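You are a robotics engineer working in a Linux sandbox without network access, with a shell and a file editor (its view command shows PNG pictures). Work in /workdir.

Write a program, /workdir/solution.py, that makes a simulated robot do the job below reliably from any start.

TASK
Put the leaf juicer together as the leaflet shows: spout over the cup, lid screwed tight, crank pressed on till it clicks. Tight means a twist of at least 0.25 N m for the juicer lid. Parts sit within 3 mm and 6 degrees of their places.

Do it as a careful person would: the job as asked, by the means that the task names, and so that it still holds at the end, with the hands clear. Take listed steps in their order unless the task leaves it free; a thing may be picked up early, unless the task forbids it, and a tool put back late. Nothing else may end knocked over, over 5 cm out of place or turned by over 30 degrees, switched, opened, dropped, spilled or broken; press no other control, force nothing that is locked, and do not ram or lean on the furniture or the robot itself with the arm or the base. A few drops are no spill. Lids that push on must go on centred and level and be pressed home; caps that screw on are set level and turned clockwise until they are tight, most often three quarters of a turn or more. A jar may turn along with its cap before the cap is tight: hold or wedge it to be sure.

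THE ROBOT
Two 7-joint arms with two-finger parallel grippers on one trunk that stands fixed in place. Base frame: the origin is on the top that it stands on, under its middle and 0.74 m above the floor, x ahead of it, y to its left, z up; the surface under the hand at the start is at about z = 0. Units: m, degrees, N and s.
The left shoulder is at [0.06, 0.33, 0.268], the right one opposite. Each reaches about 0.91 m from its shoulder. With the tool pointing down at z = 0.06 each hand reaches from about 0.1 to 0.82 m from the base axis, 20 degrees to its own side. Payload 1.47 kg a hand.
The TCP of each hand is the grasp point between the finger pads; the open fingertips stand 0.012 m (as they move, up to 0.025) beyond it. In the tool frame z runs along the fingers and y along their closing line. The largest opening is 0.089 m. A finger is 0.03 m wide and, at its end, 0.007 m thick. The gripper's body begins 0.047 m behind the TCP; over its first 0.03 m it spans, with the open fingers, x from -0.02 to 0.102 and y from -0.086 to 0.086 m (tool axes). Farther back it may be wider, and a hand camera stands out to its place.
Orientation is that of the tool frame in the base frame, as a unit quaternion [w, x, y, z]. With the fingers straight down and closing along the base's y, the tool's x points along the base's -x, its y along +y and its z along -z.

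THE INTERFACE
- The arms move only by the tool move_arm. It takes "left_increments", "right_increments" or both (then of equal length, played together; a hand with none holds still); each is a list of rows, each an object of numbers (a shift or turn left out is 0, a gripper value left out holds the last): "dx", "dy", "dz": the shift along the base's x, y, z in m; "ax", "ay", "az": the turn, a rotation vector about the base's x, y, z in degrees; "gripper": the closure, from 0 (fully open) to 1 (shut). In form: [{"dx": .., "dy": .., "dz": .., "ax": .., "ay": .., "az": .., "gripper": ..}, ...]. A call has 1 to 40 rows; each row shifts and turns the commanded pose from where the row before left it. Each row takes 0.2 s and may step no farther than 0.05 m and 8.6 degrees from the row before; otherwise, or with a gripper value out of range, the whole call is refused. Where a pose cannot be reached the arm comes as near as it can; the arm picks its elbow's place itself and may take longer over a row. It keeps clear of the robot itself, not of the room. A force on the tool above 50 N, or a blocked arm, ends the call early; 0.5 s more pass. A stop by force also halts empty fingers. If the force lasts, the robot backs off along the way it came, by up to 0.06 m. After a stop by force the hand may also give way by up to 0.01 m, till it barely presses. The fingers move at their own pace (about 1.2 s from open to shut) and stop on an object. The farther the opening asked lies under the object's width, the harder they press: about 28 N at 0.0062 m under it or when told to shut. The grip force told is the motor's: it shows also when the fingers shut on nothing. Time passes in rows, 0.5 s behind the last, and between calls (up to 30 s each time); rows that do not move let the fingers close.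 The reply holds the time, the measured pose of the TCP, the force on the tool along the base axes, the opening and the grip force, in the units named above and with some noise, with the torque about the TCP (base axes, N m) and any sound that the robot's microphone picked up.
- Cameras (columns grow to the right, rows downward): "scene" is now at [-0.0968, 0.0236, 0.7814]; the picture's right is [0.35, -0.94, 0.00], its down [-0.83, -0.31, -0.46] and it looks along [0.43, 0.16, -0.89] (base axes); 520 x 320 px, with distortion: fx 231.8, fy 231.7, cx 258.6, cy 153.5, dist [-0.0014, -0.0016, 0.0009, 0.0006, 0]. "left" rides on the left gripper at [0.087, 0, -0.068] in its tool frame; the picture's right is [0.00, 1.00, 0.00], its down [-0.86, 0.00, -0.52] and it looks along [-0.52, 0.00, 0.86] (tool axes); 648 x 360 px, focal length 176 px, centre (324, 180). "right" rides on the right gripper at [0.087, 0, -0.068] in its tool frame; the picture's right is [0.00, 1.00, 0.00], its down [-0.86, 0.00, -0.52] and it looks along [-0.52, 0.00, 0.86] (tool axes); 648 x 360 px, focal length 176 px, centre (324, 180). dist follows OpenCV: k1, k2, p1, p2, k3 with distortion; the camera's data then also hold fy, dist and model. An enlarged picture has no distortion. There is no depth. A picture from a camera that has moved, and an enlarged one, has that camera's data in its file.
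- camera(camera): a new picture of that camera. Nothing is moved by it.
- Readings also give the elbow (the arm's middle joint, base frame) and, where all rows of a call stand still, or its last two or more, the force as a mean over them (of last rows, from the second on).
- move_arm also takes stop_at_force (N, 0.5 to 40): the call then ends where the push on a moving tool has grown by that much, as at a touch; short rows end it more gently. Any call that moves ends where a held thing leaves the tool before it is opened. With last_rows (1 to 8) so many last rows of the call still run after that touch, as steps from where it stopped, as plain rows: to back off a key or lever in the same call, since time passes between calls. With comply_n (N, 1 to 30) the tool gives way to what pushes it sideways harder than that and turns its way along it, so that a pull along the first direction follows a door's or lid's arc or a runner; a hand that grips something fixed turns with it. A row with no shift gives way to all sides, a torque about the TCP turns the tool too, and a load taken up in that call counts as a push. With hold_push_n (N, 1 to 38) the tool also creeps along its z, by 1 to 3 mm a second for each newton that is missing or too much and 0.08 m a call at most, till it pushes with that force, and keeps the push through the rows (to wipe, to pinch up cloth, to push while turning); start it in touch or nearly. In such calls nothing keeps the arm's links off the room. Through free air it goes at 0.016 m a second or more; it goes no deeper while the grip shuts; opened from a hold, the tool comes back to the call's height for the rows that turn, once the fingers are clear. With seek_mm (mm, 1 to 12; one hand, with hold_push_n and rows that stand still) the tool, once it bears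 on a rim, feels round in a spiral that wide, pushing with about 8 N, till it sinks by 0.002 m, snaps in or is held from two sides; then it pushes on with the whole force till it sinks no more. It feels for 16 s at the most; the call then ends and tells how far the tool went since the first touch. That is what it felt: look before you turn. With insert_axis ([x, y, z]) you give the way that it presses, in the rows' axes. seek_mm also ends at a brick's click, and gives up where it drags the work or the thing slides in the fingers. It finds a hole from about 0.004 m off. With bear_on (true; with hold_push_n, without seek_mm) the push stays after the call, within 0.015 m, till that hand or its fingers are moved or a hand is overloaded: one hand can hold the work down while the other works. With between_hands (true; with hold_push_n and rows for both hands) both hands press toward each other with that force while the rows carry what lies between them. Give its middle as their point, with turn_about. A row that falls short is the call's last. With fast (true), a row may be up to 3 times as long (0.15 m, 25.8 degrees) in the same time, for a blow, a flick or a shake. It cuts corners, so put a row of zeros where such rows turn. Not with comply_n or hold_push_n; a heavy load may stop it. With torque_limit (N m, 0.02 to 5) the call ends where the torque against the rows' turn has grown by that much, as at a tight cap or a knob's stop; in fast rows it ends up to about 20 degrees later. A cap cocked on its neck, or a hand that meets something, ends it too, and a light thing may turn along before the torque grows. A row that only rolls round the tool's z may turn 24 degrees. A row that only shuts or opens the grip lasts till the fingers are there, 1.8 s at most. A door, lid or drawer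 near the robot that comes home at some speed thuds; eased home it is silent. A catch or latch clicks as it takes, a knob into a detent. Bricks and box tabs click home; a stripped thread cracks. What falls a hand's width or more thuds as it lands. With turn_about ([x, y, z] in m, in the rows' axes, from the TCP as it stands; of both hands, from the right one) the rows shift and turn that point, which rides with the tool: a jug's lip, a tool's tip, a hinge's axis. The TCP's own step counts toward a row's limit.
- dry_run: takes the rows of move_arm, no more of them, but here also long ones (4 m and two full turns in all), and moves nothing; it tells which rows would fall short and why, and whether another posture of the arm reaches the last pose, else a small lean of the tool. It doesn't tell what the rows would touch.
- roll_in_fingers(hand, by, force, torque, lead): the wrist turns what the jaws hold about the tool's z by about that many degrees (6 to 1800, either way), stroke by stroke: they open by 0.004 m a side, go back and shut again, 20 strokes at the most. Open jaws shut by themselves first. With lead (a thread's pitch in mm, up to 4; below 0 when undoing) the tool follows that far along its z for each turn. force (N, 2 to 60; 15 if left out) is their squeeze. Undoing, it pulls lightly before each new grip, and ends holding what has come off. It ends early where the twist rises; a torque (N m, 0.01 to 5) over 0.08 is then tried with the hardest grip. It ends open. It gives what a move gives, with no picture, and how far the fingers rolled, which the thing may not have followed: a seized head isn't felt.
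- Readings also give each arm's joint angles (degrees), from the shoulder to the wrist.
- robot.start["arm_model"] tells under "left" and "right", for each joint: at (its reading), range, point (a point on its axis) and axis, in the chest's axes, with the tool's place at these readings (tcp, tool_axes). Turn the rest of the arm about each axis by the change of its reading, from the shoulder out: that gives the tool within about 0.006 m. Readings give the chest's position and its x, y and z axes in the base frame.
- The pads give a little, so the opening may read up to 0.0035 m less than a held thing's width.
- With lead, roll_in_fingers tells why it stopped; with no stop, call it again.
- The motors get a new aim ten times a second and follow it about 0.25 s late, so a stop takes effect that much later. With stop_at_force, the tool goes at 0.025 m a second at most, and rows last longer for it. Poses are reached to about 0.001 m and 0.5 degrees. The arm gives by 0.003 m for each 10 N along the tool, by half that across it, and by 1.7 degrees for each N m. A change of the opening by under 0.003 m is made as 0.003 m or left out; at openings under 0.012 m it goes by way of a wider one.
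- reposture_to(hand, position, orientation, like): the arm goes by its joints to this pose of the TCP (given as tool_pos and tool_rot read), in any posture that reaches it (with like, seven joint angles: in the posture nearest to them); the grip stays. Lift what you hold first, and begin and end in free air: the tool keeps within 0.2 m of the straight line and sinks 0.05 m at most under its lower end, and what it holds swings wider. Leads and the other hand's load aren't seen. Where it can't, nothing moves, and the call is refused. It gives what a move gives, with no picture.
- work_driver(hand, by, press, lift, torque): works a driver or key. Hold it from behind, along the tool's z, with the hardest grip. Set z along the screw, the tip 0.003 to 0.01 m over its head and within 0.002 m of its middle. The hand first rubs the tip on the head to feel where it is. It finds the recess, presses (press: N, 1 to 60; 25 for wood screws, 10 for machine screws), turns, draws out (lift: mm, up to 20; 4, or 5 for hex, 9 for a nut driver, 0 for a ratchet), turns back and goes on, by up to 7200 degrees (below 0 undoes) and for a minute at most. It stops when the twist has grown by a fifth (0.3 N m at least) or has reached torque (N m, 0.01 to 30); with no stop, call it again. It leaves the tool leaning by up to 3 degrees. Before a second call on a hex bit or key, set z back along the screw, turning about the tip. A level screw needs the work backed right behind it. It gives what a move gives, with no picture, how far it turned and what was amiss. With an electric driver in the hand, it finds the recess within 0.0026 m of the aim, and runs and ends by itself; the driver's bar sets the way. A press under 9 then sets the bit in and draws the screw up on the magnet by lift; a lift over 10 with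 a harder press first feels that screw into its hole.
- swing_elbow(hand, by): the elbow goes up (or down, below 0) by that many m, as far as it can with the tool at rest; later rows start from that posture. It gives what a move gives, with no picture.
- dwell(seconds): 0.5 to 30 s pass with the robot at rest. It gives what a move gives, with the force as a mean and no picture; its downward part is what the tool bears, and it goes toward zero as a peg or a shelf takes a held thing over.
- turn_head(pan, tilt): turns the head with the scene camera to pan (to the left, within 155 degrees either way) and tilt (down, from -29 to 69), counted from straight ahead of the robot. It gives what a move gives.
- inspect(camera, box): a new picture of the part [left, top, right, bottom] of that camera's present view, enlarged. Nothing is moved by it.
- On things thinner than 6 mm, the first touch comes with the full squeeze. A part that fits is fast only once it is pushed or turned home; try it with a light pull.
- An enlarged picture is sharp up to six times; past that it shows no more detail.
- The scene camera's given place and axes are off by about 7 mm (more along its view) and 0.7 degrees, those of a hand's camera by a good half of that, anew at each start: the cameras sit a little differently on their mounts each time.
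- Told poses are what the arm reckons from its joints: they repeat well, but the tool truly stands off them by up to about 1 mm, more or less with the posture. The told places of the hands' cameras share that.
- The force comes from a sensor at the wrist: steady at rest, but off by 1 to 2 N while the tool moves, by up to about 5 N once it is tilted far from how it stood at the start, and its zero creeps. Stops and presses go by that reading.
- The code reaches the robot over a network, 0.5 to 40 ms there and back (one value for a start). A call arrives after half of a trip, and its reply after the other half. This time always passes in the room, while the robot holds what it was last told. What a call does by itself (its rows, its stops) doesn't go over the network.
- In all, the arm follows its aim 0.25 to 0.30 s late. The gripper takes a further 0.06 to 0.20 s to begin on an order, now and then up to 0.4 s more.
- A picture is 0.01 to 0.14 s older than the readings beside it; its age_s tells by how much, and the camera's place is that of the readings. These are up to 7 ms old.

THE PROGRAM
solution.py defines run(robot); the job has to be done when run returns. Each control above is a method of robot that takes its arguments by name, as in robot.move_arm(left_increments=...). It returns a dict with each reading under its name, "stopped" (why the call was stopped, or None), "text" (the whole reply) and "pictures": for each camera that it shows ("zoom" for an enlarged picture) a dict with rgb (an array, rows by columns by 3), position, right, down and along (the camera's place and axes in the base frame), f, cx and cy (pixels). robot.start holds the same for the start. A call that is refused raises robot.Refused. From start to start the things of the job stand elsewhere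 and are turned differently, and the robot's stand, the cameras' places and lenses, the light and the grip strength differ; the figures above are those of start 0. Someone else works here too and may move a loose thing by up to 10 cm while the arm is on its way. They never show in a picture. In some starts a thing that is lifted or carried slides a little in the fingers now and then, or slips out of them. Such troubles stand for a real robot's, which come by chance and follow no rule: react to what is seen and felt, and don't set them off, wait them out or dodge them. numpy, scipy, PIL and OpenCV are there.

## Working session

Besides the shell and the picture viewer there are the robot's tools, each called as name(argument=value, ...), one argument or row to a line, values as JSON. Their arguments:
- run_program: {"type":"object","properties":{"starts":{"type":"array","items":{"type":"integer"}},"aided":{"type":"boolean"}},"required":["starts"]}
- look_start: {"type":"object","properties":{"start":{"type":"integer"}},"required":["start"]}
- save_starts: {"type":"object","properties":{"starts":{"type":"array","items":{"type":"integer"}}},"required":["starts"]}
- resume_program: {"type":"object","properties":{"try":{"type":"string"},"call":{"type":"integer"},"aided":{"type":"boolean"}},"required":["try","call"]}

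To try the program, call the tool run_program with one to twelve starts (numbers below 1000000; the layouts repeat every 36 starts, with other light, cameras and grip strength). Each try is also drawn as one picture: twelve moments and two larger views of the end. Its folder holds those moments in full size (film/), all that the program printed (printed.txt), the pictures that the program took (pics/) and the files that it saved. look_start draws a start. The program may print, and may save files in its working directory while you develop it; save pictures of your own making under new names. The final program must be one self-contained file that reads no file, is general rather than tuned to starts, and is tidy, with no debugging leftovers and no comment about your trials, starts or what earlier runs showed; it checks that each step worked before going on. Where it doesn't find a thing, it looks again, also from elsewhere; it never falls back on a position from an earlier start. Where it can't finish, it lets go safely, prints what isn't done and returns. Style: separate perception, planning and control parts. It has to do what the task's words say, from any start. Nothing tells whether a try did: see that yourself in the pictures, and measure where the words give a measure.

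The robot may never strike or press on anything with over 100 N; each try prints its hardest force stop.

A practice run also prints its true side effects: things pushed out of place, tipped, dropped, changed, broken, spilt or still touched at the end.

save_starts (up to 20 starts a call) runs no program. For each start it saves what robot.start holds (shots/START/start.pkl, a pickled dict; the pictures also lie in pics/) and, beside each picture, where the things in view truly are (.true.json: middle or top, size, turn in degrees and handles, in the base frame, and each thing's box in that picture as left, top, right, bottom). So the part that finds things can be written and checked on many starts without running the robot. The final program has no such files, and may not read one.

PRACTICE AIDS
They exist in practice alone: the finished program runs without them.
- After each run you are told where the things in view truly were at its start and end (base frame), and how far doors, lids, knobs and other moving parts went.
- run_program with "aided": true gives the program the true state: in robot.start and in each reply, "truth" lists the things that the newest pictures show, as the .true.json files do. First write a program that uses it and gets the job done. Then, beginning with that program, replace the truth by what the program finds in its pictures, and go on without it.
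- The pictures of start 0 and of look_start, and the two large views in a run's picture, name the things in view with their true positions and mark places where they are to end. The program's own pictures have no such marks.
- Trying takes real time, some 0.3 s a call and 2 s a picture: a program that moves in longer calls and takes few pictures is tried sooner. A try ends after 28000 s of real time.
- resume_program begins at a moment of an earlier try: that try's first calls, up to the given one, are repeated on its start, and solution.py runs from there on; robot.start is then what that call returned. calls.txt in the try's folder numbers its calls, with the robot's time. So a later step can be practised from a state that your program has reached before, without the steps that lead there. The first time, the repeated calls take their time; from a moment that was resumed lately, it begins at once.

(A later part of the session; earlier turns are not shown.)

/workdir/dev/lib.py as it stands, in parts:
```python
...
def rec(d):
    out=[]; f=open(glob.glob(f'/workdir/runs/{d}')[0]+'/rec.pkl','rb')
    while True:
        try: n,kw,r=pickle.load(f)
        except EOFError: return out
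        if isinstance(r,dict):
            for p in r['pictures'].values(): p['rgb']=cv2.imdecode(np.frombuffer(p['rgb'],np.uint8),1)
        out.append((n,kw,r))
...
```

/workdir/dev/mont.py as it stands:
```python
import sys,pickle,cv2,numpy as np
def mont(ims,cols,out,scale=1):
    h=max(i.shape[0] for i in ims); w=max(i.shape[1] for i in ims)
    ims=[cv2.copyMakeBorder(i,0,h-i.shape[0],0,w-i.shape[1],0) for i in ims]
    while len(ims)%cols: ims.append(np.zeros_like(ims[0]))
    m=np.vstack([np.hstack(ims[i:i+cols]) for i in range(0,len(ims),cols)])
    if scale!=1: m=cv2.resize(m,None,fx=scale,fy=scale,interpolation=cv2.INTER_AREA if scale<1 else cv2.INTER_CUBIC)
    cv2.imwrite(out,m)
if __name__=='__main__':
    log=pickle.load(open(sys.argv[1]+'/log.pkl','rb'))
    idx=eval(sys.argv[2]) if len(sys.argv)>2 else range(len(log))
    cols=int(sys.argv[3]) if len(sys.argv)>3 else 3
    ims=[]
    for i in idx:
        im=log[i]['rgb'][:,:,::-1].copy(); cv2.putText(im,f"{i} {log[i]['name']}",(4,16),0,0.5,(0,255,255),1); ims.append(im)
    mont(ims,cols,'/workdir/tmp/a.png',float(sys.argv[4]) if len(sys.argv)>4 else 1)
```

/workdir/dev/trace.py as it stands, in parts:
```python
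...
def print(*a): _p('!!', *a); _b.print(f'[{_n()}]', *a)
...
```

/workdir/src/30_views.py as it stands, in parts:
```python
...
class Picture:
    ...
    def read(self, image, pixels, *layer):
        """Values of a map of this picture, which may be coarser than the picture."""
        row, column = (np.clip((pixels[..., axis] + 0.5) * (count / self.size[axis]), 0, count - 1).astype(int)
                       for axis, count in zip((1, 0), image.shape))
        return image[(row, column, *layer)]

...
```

```bash
cd /workdir; dev/t 022_start13 78 112 200; dev/t 022_start13 172 205 200;  dev/t 022_start13 365 376 200; python3 - <<'E'
exec(open('/workdir/dev/lib.py').read())
R=rec('022_start13')
for n in range(82,104):
    c,k,r=R[n]
    if c in('reposture_to','move_arm'):
        print(n,c,{a:(np.round(b,2) if a in('position','like') else len(b) if 'incr' in a else b) for a,b in k.items() if a!='orientation'}, r if isinstance(r,str) else (r['right_joint angles'],r['right_tool_pos'],r['stopped'],[l for l in r['text'].split('\n') if not l.startswith(('left_','right_','chest','head','clock'))]))
E
```

```text
[79]   go right 2 [  10.  -52.    0.  135.   -0.   97. -135.] off 2
[82]   go left 3 [-110.   23.    0.   64.   -0.   92.  135.] off 4
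[85] !!    [refused] reposture_to it found no way there; nothing moved
[86]   go right 3 [  68.   23.   35.   97.  -14.   64. -163.] off 6
[89] identify right sieve [-13.5 227.4] -> ('sieve', '[-13.9 227.6   0. ] yaw 0 tilt 0.0') (sie 0 0.79) 
[92] !! Trouble: the right hand didn't get where it should.
[94] plan sieve right pitch 0 0 seat cost 7.6 (7.2 0.0) 2.1s
[97] !!    [refused] reposture_to it found no way there; nothing moved
[98]   go right 2 [ 68.  23.  35.  97. -14.  64. -88.] off 3
[101] identify right sieve [-13.9 227.6] -> ('sieve', '[-14.3 227.7   0. ] yaw 0 tilt 0.0') (sie 0 0.80) 
[103] !! Trouble: the right hand didn't get where it should.
[104] plan sieve left pitch -25 0 seat cost 8.3 (4.2 1.6) 2.1s
[107]   go right 2 [  90.  -52.    0.  135.   -0.   97. -135.] off 0
[111]   go left 4 [123. -46.   0. 159.   1.  92.   3.] off 3
[175]   locate bowl agr 0.84 v1.0 d [-0.6  0.3  0.3] [ 0.  -0.1 -0. ] [255.4 274.1  78.3] yaw -135 tilt 0.1
[175]   locate bowl agr 0.83 v1.0 d [-0.7  0.3  0.5] [ 0.  -0.1 -0. ] [255.3 274.1  78.5] yaw -135 tilt 0.1
[175] plan basket left pitch -25 0 seat cost 4.0 (2.4 0.4) 0.2s
[177]   go right 1 [ 50.  23.   0.  64.   0.  92. -65.] off 2
[178]   go left 1 [ 25. -71. -35. 152. -12. 108.  58.] off 2
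[181] identify left basket [164.  355.6] -> ('basket', '[163.  354.4   0. ] yaw -0 tilt 0.0') (bas 0 0.79) 
[187]   locate basket agr 0.81 v1.0 d [-0.2 -0.5 -0. ] [ 0.1 -0.2 -0. ] [162.7 353.8  -0. ] yaw -0 tilt 0.2
[189] !! Trouble: the fingers didn't get round the basket.
[191] plan basket left pitch -25 0 seat cost 6.4 (5.5 0.4) 0.2s
[193]   go left 1 [ 50. -69. -35. 150. -18. 115.  37.] off 4
[196] identify left basket [162.7 353.8] -> ('basket', '[163.5 353.9   0. ] yaw -0 tilt 0.0') (bas 0 0.78) 
[202]   locate basket agr 0.68 v1.0 d [0.1 0.1 0.1] [ 0.  -0.5 -0. ] [163.6 354.    0.1] yaw -0 tilt 0.5
[366]    reply roll_in_fingers {'hand': 'right', 'by': 120.0, 'force': 25, 'torque': 0.4, 'lead': 4} ['fingers rolled: 10.0', 'strokes: 2', 'stopped: the twist at the wrist rose to the torque asked fo
[371]   locate lid agr 0.77 v0.9 d [ 0.3 -1.4  0.2] [ 0.5 -0.2 -1.1] [256.8 274.  136.2] yaw -180 tilt 0.5
[371]   locate lid agr 0.79 v0.9 d [ 0.4 -1.1  0.6] [ 1.  -0.3 -5.6] [256.9 274.3 136.6] yaw 176 tilt 1.1
[371] !! Trouble: neither hand can bring the crank to its place.
[373]   go right 1 [ 90.  -7.   0. 103.  -0.  84.   0.] off 2
[376] identify right crank [-59.   64.6] -> ('crank', '[-95.8  60.9  11. ] yaw 41 tilt 90.0') (cra 90 0.81) 
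[376] !! Trouble: neither hand can bring the crank to its place.
82 reposture_to {'hand': 'left', 'position': array([-0.14,  0.88,  0.36]), 'like': array([-109.99,   23.45,    0.  ,   64.3 ,   -0.  ,   92.25,  135.01])} ([12.4, -51.8, -1.2, 135.2, -1.0, 96.4, -133.5], [0.2672, -0.2935, 0.3602], None, [])
83 reposture_to {'hand': 'right', 'position': array([0.26, 0.02, 0.31]), 'like': array([  39.88,  -13.9 ,   22.07,  117.17,   -4.31,   78.46, -141.09])} ([39.7, -13.8, 22.3, 117.1, -4.4, 78.6, -141.0], [0.2646, 0.015, 0.3076], None, [])
84 reposture_to {'hand': 'right', 'position': array([-0.13,  0.2 ,  0.2 ]), 'like': array([  67.55,   24.1 ,   45.35,   99.14,   -7.72,   60.42, -148.78])} ([68.5, 23.8, 44.0, 98.9, -7.1, 60.8, -149.3], [-0.1308, 0.2049, 0.2027], None, [])
85 reposture_to {'hand': 'right', 'position': array([-0.01,  0.23,  0.2 ]), 'like': array([  67.82,   22.61,   35.  ,   97.39,  -14.15,   64.45, -163.1 ])} it found no way there; nothing moved
86 move_arm {'right_increments': 4} ([63.5, 23.9, 40.7, 97.5, -16.6, 64.7, -161.1], [-0.0181, 0.2266, 0.195], None, ["right joints allow a turn about the tool's z of: [0.0, -10.0]"])
90 move_arm {'right_increments': 1} ([63.4, 23.9, 40.8, 97.6, -16.6, 64.7, -161.1], [-0.0182, 0.2265, 0.1951], None, ["right joints allow a turn about the tool's z of: [0.0, -10.0]"])
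91 move_arm {'right_increments': 1} ([63.4, 23.9, 40.8, 97.5, -16.6, 64.7, -161.2], [-0.017, 0.227, 0.1951], None, ['right hand out of reach, approached as far as the arm can: row 1 (row 1: the arm would meet the other arm; short by 0.004 m and 0.0 degrees)', "right joints allow a turn about the tool's z of: [0.0, -10.0]"])
92 move_arm {'right_increments': 2} ([63.4, 24.1, 40.7, 97.7, -16.7, 64.4, -161.1], [-0.0172, 0.227, 0.193], None, ['right hand out of reach, approached as far as the arm can: row 1 (row 1: the arm would meet the other arm; short by 0.026 m and 0.0 degrees)', "right joints allow a turn about the tool's z of: [0.0, -10.0]"])
93 move_arm {'right_increments': 1} ([63.4, 24.1, 40.7, 97.7, -16.7, 64.4, -161.1], [-0.0172, 0.227, 0.1931], None, ["right joints allow a turn about the tool's z of: [0.0, -10.0]"])
94 move_arm {'right_increments': 2} ([63.4, 23.9, 40.8, 97.5, -16.6, 64.7, -161.2], [-0.0173, 0.2271, 0.1951], None, ["right joints allow a turn about the tool's z of: [0.0, -10.0]"])
95 move_arm {'right_increments': 1} ([63.4, 24.0, 40.8, 97.5, -16.6, 64.7, -161.2], [-0.0173, 0.2271, 0.1949], None, ["right joints allow a turn about the tool's z of: [0.0, -10.0]"])
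96 reposture_to {'hand': 'right', 'position': array([-0.08,  0.26,  0.24]), 'like': array([ 67.9 ,  21.77,  40.62,  96.38, -14.3 ,  56.54, -87.17])} ([68.2, 21.6, 40.3, 96.5, -14.3, 56.5, -87.1], [-0.078, 0.2559, 0.2354], None, [])
97 reposture_to {'hand': 'right', 'position': array([-0.01,  0.23,  0.2 ]), 'like': array([ 67.89,  22.66,  35.  ,  97.34, -14.17,  64.47, -88.04])} it found no way there; nothing moved
98 move_arm {'right_increments': 3} ([66.5, 23.0, 38.1, 96.8, -15.1, 63.1, -87.3], [-0.0287, 0.2355, 0.204], None, ['right hand out of reach, approached as far as the arm can: row 3 (row 3: the arm would meet the other arm; short by 0.019 m and 3.0 degrees)', "right joints allow a turn about the tool's z of: [20.0, 0.0]"])
102 move_arm {'right_increments': 1} ([66.5, 23.1, 38.1, 96.8, -15.1, 63.1, -87.2], [-0.0287, 0.2355, 0.2039], None, ["right joints allow a turn about the tool's z of: [20.0, 0.0]"])
103 move_arm {'right_increments': 1} ([66.5, 23.1, 38.1, 96.8, -15.1, 63.1, -87.2], [-0.0288, 0.2355, 0.2039], None, ['right hand out of reach, approached as far as the arm can: row 1 (row 1: the arm would meet the other arm; short by 0.019 m and 3.0 degrees)', "right joints allow a turn about the tool's z of: [20.0, 0.0]"])
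```

View /workdir/runs/022_start13/film.png

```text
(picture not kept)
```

```bash
cd /workdir; ls; wc -l src/*; cat dev/build.sh; cp -r src backup/src_v3; free -m; nproc
```

```text
backup
dev
pics
runs
shots
solution.py
src
start0
tmp
   320 src/10_geometry.py
   103 src/20_models.py
   101 src/22_things.py
    78 src/25_arm.py
    72 src/27_world.py
   189 src/30_views.py
    68 src/35_fit.py
   194 src/40_detect.py
   146 src/45_eyes.py
   216 src/50_routes.py
   283 src/55_grasps.py
   129 src/60_control.py
   453 src/70_job.py
  2352 total
#!/bin/sh
# build.sh [final]
cd /workdir
if [ "$1" = final ]; then cat src/*.py > solution.py; else cat src/*.py dev/trace.py dev/rec.py > solution.py; fi
python3 -c "import ast;ast.parse(open('/workdir/solution.py').read())"; wc -l solution.py
               total        used        free      shared  buff/cache   available
Mem:            3984         350        3346          13         514        3633
Swap:              0           0           0
2
```

```bash
cd /workdir; cat src/10_geometry.py src/20_models.py src/22_things.py
```

```text
"""Puts the leaf juicer together with two arms.

The parts of the program, in order: geometry, models of the things and of the robot, perception,
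planning, control, and the job itself.
"""

import collections
import dataclasses
import functools
import itertools
import math

import cv2
import numpy as np
from scipy.sparse.csgraph import dijkstra
from scipy.spatial.transform import Rotation

MM = 0.001
X_AXIS, Y_AXIS, Z_AXIS = np.eye(3)
SIDES = ("left", "right")


class Trouble(Exception):
    """A step didn't work out."""


# ======================================================================================
# Geometry: poses are 4 x 4 matrices, lengths are metres, angles are degrees
# ======================================================================================

def pose(position=(0, 0, 0), rotation=None):
    result = np.eye(4)
    result[:3, 3] = position
    if rotation is not None:
        result[:3, :3] = rotation
    return result


def shift(x=0.0, y=0.0, z=0.0):
    return pose((x, y, z))


def turn(axis, angle):
    return pose(rotation=Rotation.from_rotvec(np.multiply(axis, angle), degrees=True).as_matrix())


def flat_pose(x, y, z=0.0, yaw=0.0):
    """A level pose, or an array of them if any argument is an array."""
    x, y, z, yaw = np.broadcast_arrays(x, y, z, np.radians(yaw))
    result = np.tile(np.eye(4), (*x.shape, 1, 1))
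    result[..., :3, 3] = np.stack([x, y, z], -1)
    result[..., 0, 0] = result[..., 1, 1] = np.cos(yaw)
    result[..., 1, 0], result[..., 0, 1] = np.sin(yaw), -np.sin(yaw)
    return result


def inverse(frame):
    return pose(-frame[:3, :3].T @ frame[:3, 3], frame[:3, :3].T)


def apply(frame, points):
    """Points carried by a pose, or by each of an array of poses."""
    if frame.ndim == 2:
        return np.asarray(points) @ frame[:3, :3].T + frame[:3, 3]
    return points @ frame[:, :3, :3].transpose(0, 2, 1) + frame[:, None, :3, 3]


def twist_pose(twist):
    """Pose of a small motion: three shifts, then a rotation vector in radians."""
    return pose(twist[:3], Rotation.from_rotvec(twist[3:]).as_matrix())


def twist_of(frame):
    return np.r_[frame[:3, 3], Rotation.from_matrix(frame[:3, :3]).as_rotvec()]


def yaw_of(frame):
    return np.degrees(np.arctan2(frame[..., 1, 0], frame[..., 0, 0]))


def tilt_of(frame):
    return np.degrees(np.arccos(np.clip(frame[..., 2, 2], -1, 1)))


def angle_between(first, second):
    return np.degrees(Rotation.from_matrix(first[:3, :3].T @ second[:3, :3]).magnitude())


def distance(first, second):
    return np.linalg.norm(first[:3, 3] - second[:3, 3])


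def wrap(angle):
    return (angle + 180.0) % 360.0 - 180.0


def length(vectors):
    return np.sqrt(np.einsum("...i,...i", vectors, vectors))


def unit(vectors):
    return vectors / (length(vectors)[..., None] + 1e-12)


def gaps_between(points, centres, radii):
    """How far each point lies outside each of these balls."""
    squared = length(points)[..., None] ** 2 - 2 * points @ np.swapaxes(centres, -1, -2) + length(centres)[..., None, :] ** 2
    return np.sqrt(abs(squared)) - radii


def grid(*axes):
    """All combinations of the values on these axes, one row each."""
    return np.stack(np.meshgrid(*axes, indexing="ij"), -1).reshape(-1, len(axes))


def in_batches(function, rows, size):
    """A function's results for many rows, worked out a few at a time to spare memory."""
    return np.concatenate([function(rows[first:first + size]) for first in range(0, len(rows), size)])


class Lathe:
    """A solid of revolution about a line along z, from its (radius, z) profile in mm.

    The profile runs up the outside first. Only the corners listed in `creases` show as edges.
    """

    def __init__(self, profile, paint=None, at=(0, 0), creases=None):
        self.profile, self.paint = np.array(profile, float) * MM, paint
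        self.origin = np.array([*at, 0.0]) * MM
        chosen = range(len(profile)) if creases is None else creases
        self.circles = sorted({tuple(self.profile[i]) for i in chosen if self.profile[i, 0] > 0})

    def edges(self, eye, spacing):
        """Points, tangents and outward nudges along the creases and the outline seen from eye."""
        found = []
        for radius, z in self.circles:
            phi = np.linspace(0, 2 * np.pi, int(2 * np.pi * radius / spacing) + 4, endpoint=False)
            radial = np.c_[np.cos(phi), np.sin(phi), 0 * phi]
            found.append((radius * radial + z * Z_AXIS, np.c_[-radial[:, 1], radial[:, 0], 0 * phi], 0 * radial))
        eye = eye - self.origin
        for (r0, z0), (r1, z1) in zip(self.profile, self.profile[1:]):
            if z1 - z0 < 2 * MM:
                continue
            cosine = (r0 + (r1 - r0) / (z1 - z0) * (eye[2] - z0)) / (np.hypot(*eye[:2]) + 1e-9)
            if abs(cosine) >= 1:
                continue
            count = int((z1 - z0) / spacing) + 1
            share = (np.arange(count)[:, None] + 0.5) / count
            for side in (-1, 1):
                phi = np.arctan2(eye[1], eye[0]) + side * np.arccos(cosine)
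                radial = np.array([np.cos(phi), np.sin(phi), 0])
                foot, along = r0 * radial + z0 * Z_AXIS, (r1 - r0) * radial + (z1 - z0) * Z_AXIS
                found.append((foot + share * along, np.tile(unit(along), (count, 1)),
                              np.tile(0.2 * MM * radial, (count, 1))))
        return [(points + self.origin, tangents, nudges) for points, tangents, nudges in found]

    def first_hit(self, starts, rays, beyond):
        """How far each unit ray runs until it meets the surface, farther than `beyond`."""
        starts = starts - self.origin
        nearest = np.full(len(rays), np.inf)
        aa = (rays[:, :2] ** 2).sum(1)
        ab = (rays[:, :2] * starts[:, :2]).sum(1)
        bb = (starts[:, :2] ** 2).sum(1)
        with np.errstate(divide="ignore", invalid="ignore"):
            for (r0, z0), (r1, z1) in zip(self.profile, self.profile[1:]):
                if abs(z1 - z0) < 1e-7:
                    t = (z0 - starts[:, 2]) / rays[:, 2]
                    squared = aa * t * t + 2 * ab * t + bb
                    hits = [(t, (squared >= min(r0, r1) ** 2) & (squared <= max(r0, r1) ** 2))]
                else:
                    slope = (r1 - r0) / (z1 - z0)
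                    width, growth = r0 + slope * (starts[:, 2] - z0), slope * rays[:, 2]
                    a, b = aa - growth ** 2, ab - width * growth
                    root = np.sqrt(b * b - a * (bb - width ** 2))
                    hits = [(t, abs(starts[:, 2] + t * rays[:, 2] - (z0 + z1) / 2) <= abs(z1 - z0) / 2)
                            for t in ((-b - root) / a, (-b + root) / a)]
                for t, inside in hits:
                    nearest = np.where(inside & (t > beyond) & (t < nearest), t, nearest)
        return nearest

    def gap(self, points):
        """How far points lie outside the cylinder round this solid; below zero inside it."""
        (_, low), (radius, high) = self.profile.min(0), self.profile.max(0)
        aside = length(points[:, :2] - self.origin[:2]) - radius
        above = abs(points[:, 2] - (low + high) / 2) - (high - low) / 2
        return np.hypot(np.maximum(aside, 0), np.maximum(above, 0)) + np.minimum(np.maximum(aside, above), 0)

    def skin(self, spacing):
        points = []
        for (r0, z0), (r1, z1) in zip(self.profile, self.profile[1:]):
            for share in np.linspace(0, 1, int(np.hypot(r1 - r0, z1 - z0) / spacing) + 2):
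                radius, z = r0 + share * (r1 - r0), z0 + share * (z1 - z0)
                phi = np.linspace(0, 2 * np.pi, 4 * int(np.pi / 2 * radius / spacing + 1), endpoint=False)
                points.append(np.c_[radius * np.cos(phi), radius * np.sin(phi), z + 0 * phi])
        return np.unique(np.round(np.vstack(points) + self.origin, 6), axis=0)


class Block:
    """A box from its x, y and z spans in mm. Its edges along the axes in `creases` show."""

    def __init__(self, x, y, z, paint=None, creases=""):
        self.low, self.high = np.sort(np.array([x, y, z], float)).T * MM
        self.paint, self.creases = paint, creases

    def edges(self, eye, spacing):
        lines = [[corner, np.where(np.arange(3) == axis, self.high, corner)]
                 for axis in map("xyz".index, self.creases)
                 for corner in grid(*zip(self.low, self.high)) if corner[axis] == self.low[axis]]
        return Lines(*np.divide(lines, MM)).edges(eye, spacing)

    def first_hit(self, starts, rays, beyond):
        with np.errstate(divide="ignore", invalid="ignore"):
            low, high = (self.low - starts) / rays, (self.high - starts) / rays
            enter, leave = np.minimum(low, high).max(1), np.maximum(low, high).min(1)
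        return np.where((leave > enter) & (leave > beyond), np.maximum(enter, beyond), np.inf)

    def gap(self, points):
        outside = np.maximum(self.low - points, points - self.high)
        return length(np.maximum(outside, 0)) + np.minimum(np.maximum.reduce(list(outside.T)), 0)

    def skin(self, spacing):
        points = grid(*[np.linspace(a, b, int((b - a) / spacing) + 2) for a, b in zip(self.low, self.high)])
        return points[((points == self.low) | (points == self.high)).any(1)]


class Balls:
    """Spheres, from their centres and radii in metres."""

    def __init__(self, centres, radii):
        self.centres, self.radii = centres, radii

    def first_hit(self, starts, rays, beyond):
        along = rays @ self.centres.T - (rays * starts).sum(1, keepdims=True)
        squared = (starts ** 2).sum(1, keepdims=True) - 2 * starts @ self.centres.T + (self.centres ** 2).sum(1)
        inside = along ** 2 - squared + self.radii ** 2
        return np.where((inside > 0) & (along > beyond), along - np.sqrt(abs(inside)), np.inf).min(1)

    def gap(self, points):
        return gaps_between(points, self.centres, self.radii).min(1)

    def skin(self, spacing):
        return np.vstack([self.centres + self.radii[:, None] * way for way in np.r_[np.eye(3), -np.eye(3)]])


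class Lines:
    """Straight edges that belong to no solid of their own, as runs of corners in mm."""

    def __init__(self, *runs):
        self.ends = [(np.multiply(a, MM), np.multiply(b, MM)) for run in runs for a, b in zip(run, run[1:])]

    def edges(self, eye, spacing):
        found = []
        for start, end in self.ends:
            count = int(np.linalg.norm(end - start) / spacing) + 1
            points = start + (np.arange(count)[:, None] + 0.5) / count * (end - start)
            found.append((points, np.tile(unit(end - start), (count, 1)), 0 * points))
        return found

    def skin(self, spacing):
        return np.vstack(self.ends)


class Shape:
    """Solids that move as one. A clear shape hides nothing, not even its own far edges."""

    def __init__(self, *solids, lines=None, clear=False):
        self.solids, self.clear = solids, clear
        self.drawn = solids + ((lines,) if lines else ())

    def first_hit(self, frame, starts, rays, beyond=0.0):
        """For each solid, how far the rays run until they meet it."""
        starts, rays = apply(inverse(frame), starts), rays @ frame[:3, :3]
        starts = np.broadcast_to(starts, rays.shape)
        return np.array([solid.first_hit(starts, rays, beyond) for solid in self.solids])

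    def gap(self, frame, points):
        """How far points lie outside the placed shape; far off, it is somewhat less than that."""
        local = apply(inverse(frame), np.reshape(points, (-1, 3)))
        gaps = length(local - self.middle) - self.radius
        near = gaps < 0.15
        if near.any():
            gaps[near] = functools.reduce(np.minimum, [solid.gap(local[near]) for solid in self.solids])
        return gaps.reshape(np.shape(points)[:-1])

    def visible_edges(self, eye, spacing):
        """Edge points and their tangents that the shape doesn't hide from an eye in its own frame."""
        pieces = [piece for solid in self.drawn for piece in solid.edges(eye, spacing)]
        points, tangents, nudges = map(np.vstack, zip(*pieces))
        if self.clear:
            return points, tangents
        starts = points + nudges
        seen = np.isinf(self.first_hit(np.eye(4), starts, unit(eye - starts), 0.3 * MM)).all(0)
        return points[seen], tangents[seen]

    def sketch(self, eye, count):
        """A small picture of the shape from an eye in its own frame.

        For each cell: a point, which is on the shape if that shows there, its paint, and how many cells away it shows.
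        """
        across = unit(np.cross(self.middle - eye, [0.01, 0.02, 1]))
        upward = unit(np.cross(across, self.middle - eye))
        points = self.middle + grid(*[np.linspace(-1.25, 1.25, count) * self.radius] * 2) @ [across, upward]
        rays = unit(points - eye)
        hits = self.first_hit(np.eye(4), eye, rays)
        met = np.isfinite(hits).any(0)
        points[met] = eye + rays[met] * hits.min(0)[met, None]
        away = cv2.distanceTransform((~met).reshape(count, count).astype(np.uint8), cv2.DIST_L2, 3).ravel()
        return points, np.array([solid.paint for solid in self.solids])[hits.argmin(0)], away

    def skin(self):
        return np.vstack([solid.skin(14 * MM) for solid in self.solids or self.drawn])

    def middle(self):
        return (self.skin.min(0) + self.skin.max(0)) / 2

    def radius(self):
        return np.linalg.norm(self.skin - self.middle, axis=1).max() * 1.03


# ======================================================================================
# Models: the robot's body, the furniture and the juicer's parts (sizes in mm)
# ======================================================================================

WIDEST = 0.0888
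TOOL_DOWN = turn(Y_AXIS, 180)
CAMERA_MOUNT = shift(0.087, 0, -0.068) @ turn(Y_AXIS, -31.13) @ turn(Z_AXIS, 90)
ARM_FOOT = Shape(Lathe([(0, 0), (64, 0), (64, 14), (0, 14)]), Lathe([(0, 14), (50, 14), (50, 320), (0, 320)]),
                 Block((-105, 0), (-25, 25), (10, 60)))
MAST = Shape(Lathe([(0, 0), (50, 0), (50, 88), (0, 88)]), Block((-110, 73), (-26, 26), (88, 107)),
             Balls(np.linspace((0, 0, 0.11), (-0.14, 0, 0.66), 30), np.full(30, 0.02)))

# Rods that fill out the right arm when it stands straight up: link, both ends measured from the
# shoulder, radius. The left arm is its mirror image.
ARM_RODS = (
    (2, (0, 82, 0), (0, 82, 50), 52),
    (2, (0, 70, 80), (0, 0, 130), 50),
    (2, (0, 0, 130), (0, 0, 190), 48),
    (3, (0, 0, 190), (52, -20, 293), 50),
    (4, (52, 55, 293), (-25, 50, 380), 48),
    (4, (-25, 30, 400), (-25, 0, 450), 46),
    (5, (-25, 0, 450), (-25, 0, 540), 44),
    (5, (-25, 30, 570), (-25, 50, 636), 40),
    (6, (-25, -15, 636), (-101, 0, 636), 42),
    (6, (-101, 0, 610), (-101, 0, 690), 42),
    (7, (-101, 0, 715), (-101, 0, 730), 47),
)


def fingertip(opening):
    """How far the fingertips stand beyond the tool's centre point at this opening."""
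    return np.sqrt(0.055 ** 2 - (opening / 2 - 0.0089) ** 2) - 0.03004


@functools.cache
def gripper(opening_mm):
    """The hand with its camera, in the tool's frame."""
    half, tip = opening_mm / 2, fingertip(opening_mm * MM) / MM
    fingers = [Block((-width, width), (side * inner, side * outer), span) for side in (1, -1)
               for width, inner, outer, span in ((16, half, half + 7, (tip - 41, tip)),
                                                 (9.5, half + 7, half + 14, (tip - 42, tip - 9)),
                                                 (16, half + 3, half + 22, (tip - 62, tip - 36)),
                                                 (8, half + 15, 60 + 0.64 * half, (-88, tip - 52)))]
    return Shape(*fingers, Block((-28, 28), (-53, 53), (-100, -46)), Block((-38, 38), (-50, 50), (-150, -100)),
                 Block((-59, -30), (-17, 17), (-119, -82)), Block((35, 80), (-6, 6), (-126, -85)),
                 Block((74, 111), (-15, 15), (-99, -63)))


def hand_balls(opening):
    """Centres and radii of balls that wrap the hand, in the tool's frame."""
    half, tip = opening / MM / 2, fingertip(opening) / MM
    pairs = [(0, half + 6, tip - 15, 22), (0, half + 14, tip - 46, 26), (0, 0.64 * half + 36, -62, 30), (0, 22, -80, 42)]
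    balls = np.array([(x, side * y, z, radius) for x, y, z, radius in pairs for side in (1, -1)]
                     + [(0, 0, -125, 54), (92, 0, -81, 29), (58, 0, -105, 26), (-44, 0, -100, 26)]) * MM
    return balls[:, :3], balls[:, 3]


def finger_outline(opening):
    """The fingers' edges that the hand's own camera sees against the background."""
    tip, runs = fingertip(opening) / MM, []
    for side in (1, -1):
        for run in ([(16.7, 7.05, -4), (16.7, 7.05, -9)], [(9.4, 13.75, -16), (9.4, 13.75, -34)],
                    [(13, 3.5, 1.3), (13, 6.5, 1.3)], [(9, 0, -2.2), (-9, 0, -2.2)],
                    [(-13.9, 0.15, -7), (-13.9, 0.15, -34)]):
            runs.append([(x, side * (opening / MM / 2 + y), tip + z) for x, y, z in run])
    return Shape(lines=Lines(*runs), clear=True)


def square(half, z):
    return [(half, half, z), (-half, half, z), (-half, -half, z), (half, -half, z), (half, half, z)]


BASE = Shape(
    Block((-60, 116), (-50, 50), (2.2, 9), "pine", "xy"), Block((-57, 113), (-47, 47), (0, 12), "pine"),
    Block((-27, 27), (-27, 27), (12, 78), "pine"),
    *[Block(x, y, (78, 90), "pine") for side in ((19, 27), (-19, -27)) for x, y in ((side, (-27, 27)), ((-27, 27), side))],
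    Lathe([(30.8, 12), (30.8, 15.6), (27.05, 15.6), (27.05, 12)], "pine", at=(66.7, 0)),
    *[Lathe([(4.5, 12), (2.9, 14.8), (0, 14.8)], "steel", at=(x, y), creases=[1]) for x in (-48, 104) for y in (-38, 38)],
    lines=Lines(square(27, 90), square(19, 90), square(19, 78), square(27, 12),
                *[[(x, y, 12), (x, y, 90)] for x in (-27, 27) for y in (-27, 27)]))
CUP = Shape(Lathe([(0, 0), (26, 0), (26, 52), (24.2, 52), (24.6, 2.4), (0, 2.4)], "glass"), clear=True)
SIEVE = Shape(Lathe([(0, 0), (20.2, 0), (22.2, 2.8), (22.2, 3.2), (0, 3.2)], "steel", creases=[1, 2]),
              Lathe([(22.2, 3.2), (22.2, 14), (26.75, 14), (26.75, 24), (23.6, 24), (19.5, 20), (19.5, 3.2)], "orange",
                    creases=range(1, 7)))
BOWL_BODY = Shape(Lathe([(0, 13.5), (26, 13.5), (26, 70), (23.75, 70), (22.5, 68.7), (22.5, 18.4), (0, 18.4)], "white"),
                  Block((-17.85, 17.85), (-17.85, 17.85), (0, 13.5), "white", "xyz"))
SPOUT = Shape(Block((24, 58.2), (-7, 7), (14.5, 16.5), "white"),
              *[Block((24, 58.2), y, (14.5, 25.7), "white", "xy") for y in ((5.2, 7), (-5.2, -7))])
BOWL = Shape(*BOWL_BODY.solids, *SPOUT.solids)
BASKET = Shape(Lathe([(0, 0), (19.8, 0), (21.8, 2), (21.8, 50.5), (21.8, 61), (20.25, 61)], "steel"),
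               Lathe([(20.25, 61), (19, 59.7), (19, 2.7), (0, 2.7)], "dim", creases=[1, 2]))
RING = Shape(Lathe([(26, 0), (26, 9.8), (22.75, 9.8), (22.75, 0), (26, 0)], "red"))
AUGER = Shape(Lathe([(0, 0), (15, 0), (17.6, 2.1), (17.6, 50), (13.6, 50), (13.6, 55.4), (0, 55.4)], "brown",
                    creases=[1, 2, 5]),
              Lathe([(6, 55.4), (6, 103.1), (4.2, 105), (0, 105)], "steel"))
LID = Shape(Lathe([(26.7, 22.5), (26.7, 0), (30.2, 0), (30.2, 25.5), (7, 25.5), (7, 22.5), (26.7, 22.5)], "lime"),
            Lathe([(9.2, 25.5), (9.2, 42.8), (7.4, 42.8), (7.4, 25.5)], "lime", at=(-19.2, 0), creases=[0, 1, 2]))
CRANK = Shape(Lathe([(6.6, 15), (6.6, 0), (11, 0), (11, 19), (9.5, 20.6), (0, 20.6)], "steel", creases=[1, 2, 3, 4]),
              Block((8, 57), (-7.4, 7.4), (0.2, 5.8), "steel", "x"),
              Lathe([(0, 0), (11, 0), (11, 7.3), (0, 7.3)], "steel", at=(65, 0)),
              Lathe([(8.2, 7.3), (11, 12.9), (11, 39.2), (8, 42.2), (0, 42.2)], "black", at=(65, 0)))

# The table's frame lies in the middle of its top, with y toward the wall behind it.
TABLE_HALF = np.array([0.70, 0.43])
TABLE = Shape(lines=Lines([(700, 430, 0), (-700, 430, 0), (-700, -430, 0), (700, -430, 0), (700, 430, 0)]), clear=True)
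WALLS = Shape(Block((-1500, 1500), (430, 900), (-100, 1500)), Block((980, 1500), (-1500, 900), (-100, 1500)))
LEAFLET = Shape(Block((-210, 210), (0, 3), (0, 300), "paper", "xz"), Block((75, 195), (-1, 0), (12, 85), "pine", "xz"),
                Block((-195, -115), (-1, 0), (200, 240), "pine"),
                Block((-210, 210), (3, 165), (90, 140)), Block((-210, 210), (3, 90), (45, 225)))


@dataclasses.dataclass(frozen=True)
class Grip:
    """A way to hold a part, in mm and degrees."""

    width: float
    point: tuple           # where the fingers aim, in the part's frame
    pitch: float = 0       # angle of the fingers to the part's -z
    roll: float = 0        # turn of the hand about the fingers
    past: float = 0        # how far the fingertips go beyond the point
    aside: float = 0       # how far the hand stands off the point along its closing line
    spare: float = 16      # how much wider the fingers come on
    bearings: tuple = tuple(range(0, 360, 15))

    def hold(self, bearing):
        """The tool's pose in the part's frame."""
        return (pose(np.multiply(self.point, MM)) @ turn(Z_AXIS, bearing) @ turn(Y_AXIS, self.pitch) @ TOOL_DOWN
                @ turn(Z_AXIS, self.roll) @ shift(0, self.aside * MM, self.past * MM - fingertip(self.width * MM)))


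UPRIGHT = (0, 25, -25)                     # pitches for a standing part
STEEP = (45, 180, 155, -155, -135)         # for one that stands in a tight spot or on its head
ACROSS = (65, -65, 90, -90, 115, -115)     # for a lying part; the first also stands it up


def grips(width, point, pitches, **options):
    return tuple(Grip(width, point, pitch, **options) for pitch in pitches)


def end_grips(width, point, **options):
    """Ways to take a lying part by its two ends."""
    return tuple(Grip(width, point, 90, roll, **options) for roll in (90, -90))


@dataclasses.dataclass(eq=False)
class Thing:
    name: str
    shape: Shape
    rests: tuple = ((0, 0),)   # tilt and roll of each way it can lie on the table
    usual: int = 1             # how many of the first rests are usual ones
    plain: bool = False        # whether it looks the same all round its z
    keyed: bool = False        # whether it fits only when turned like the base
    grips: tuple = ()          # those from which it can be fitted
    other_grips: tuple = ()    # those that only serve to put it elsewhere or to turn it over
    seat: tuple = (0, 0)       # x and z in the base's frame at which it comes to rest when put in
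    guides: tuple = ()         # the things that it slides over or into, with the z at which it meets each

    def rest_poses(self):
        tipped = [turn(X_AXIS, tilt) @ turn(Z_AXIS, roll) for tilt, roll in self.rests]
        return [shift(z=-apply(frame, self.shape.skin)[:, 2].min()) @ frame for frame in tipped]

    @property
    def seat_pose(self):
        return shift(self.seat[0] * MM, 0, self.seat[1] * MM)


ANY_WAY_UP = ((0, 0), (90, 0), (180, 0))
leaflet = Thing("leaflet", LEAFLET, rests=((-27.8, 0),))
base = Thing("base", BASE)
cup = Thing("cup", CUP, ANY_WAY_UP, plain=True, seat=(66.7, 12), guides=((base, 15.6),),
            grips=grips(52, (0, 0, 30), UPRIGHT),
            other_grips=grips(52, (0, 0, 30), STEEP) + grips(52, (0, 0, 28), ACROSS, past=8)
            + end_grips(52, (0, 0, 26), past=6))
sieve = Thing("sieve", SIEVE, ANY_WAY_UP, plain=True, seat=(66.7, 50), guides=((base, 64),),
              grips=grips(53.5, (0, 0, 15), UPRIGHT),
              other_grips=grips(53.5, (0, 0, 14), STEEP) + grips(53.5, (0, 0, 10), [90, -90], past=8))
bowl = Thing("bowl", BOWL, ((0, 0), (90, -20), (90, 200), (180, 0)), keyed=True, seat=(0, 78), guides=((base, 90),),
             grips=grips(52, (0, 0, 46), UPRIGHT, bearings=tuple(range(90, 271, 15))),
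             other_grips=grips(52, (0, 0, 46), UPRIGHT + STEEP) + grips(52, (0, 0, 49), ACROSS, past=7)
             + grips(52, (0, 0, 34), [-115], past=7))
basket = Thing("basket", BASKET, ANY_WAY_UP, plain=True, seat=(0, 97), guides=((bowl, 148),),
               grips=(Grip(43.6, (0, 0, 52)), *grips(43.6, (0, 0, 48), UPRIGHT[1:])),
               other_grips=grips(43.6, (0, 0, 30), STEEP) + grips(43.6, (0, 0, 32), ACROSS, past=8)
               + end_grips(61, (0, 0, 30.5), past=4))
ring = Thing("seal ring", RING, plain=True, seat=(0, 148), guides=((basket, 158),),
             grips=tuple(Grip(8.5, (0, 0, 5.5), aside=aside, spare=10.5) for aside in (21.5, -21.5)),
             other_grips=tuple(Grip(8.5, (0, 0, 4.8), pitch, aside=aside, spare=10.5)
                               for pitch in (10, -10) for aside in (21.5, -21.5)))
auger = Thing("auger", AUGER, ((0, 0), (90, 0)), plain=True, seat=(0, 99.5), guides=((basket, 158),),
              grips=grips(12, (0, 0, 76), UPRIGHT),
              other_grips=grips(12, (0, 0, 76), [45]) + grips(35.2, (0, 0, 32), ACROSS, past=5))
lid = Thing("lid", LID, ((0, 0), (157, -90), (90, 90)), seat=(0, 144), guides=((auger, 205), (ring, 158), (bowl, 148)),
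            grips=(Grip(60.4, (0, 0, 9)),),
            other_grips=grips(60.4, (0, 0, 11), UPRIGHT[1:] + STEEP) + grips(60.4, (0, 0, 7), [90, -90], past=8))
crank = Thing("crank", CRANK, ((90, 0), (-90, 0), (0, 0)), usual=2, keyed=True, seat=(0, 191.5), guides=((auger, 205),),
              grips=(Grip(22, (0, 0, 4), bearings=(0, 180)),),
              other_grips=(Grip(22, (65, 0, 22)), *grips(22, (65, 0, 26), ACROSS, past=3, bearings=(90, 270)),
                           *end_grips(20.6, (0, 0, 10.3), past=2, bearings=(65, 90, 115, 245, 270, 295)),
                           *end_grips(42.2, (65, 0, 21.1), past=2, bearings=(65, 90, 115, 245, 270, 295))))
PARTS = (cup, sieve, bowl, basket, ring, auger, lid, crank)
SEARCH_ORDER = (lid, sieve, ring, auger, bowl, cup, basket, crank)   # those that could pass for others come last
```

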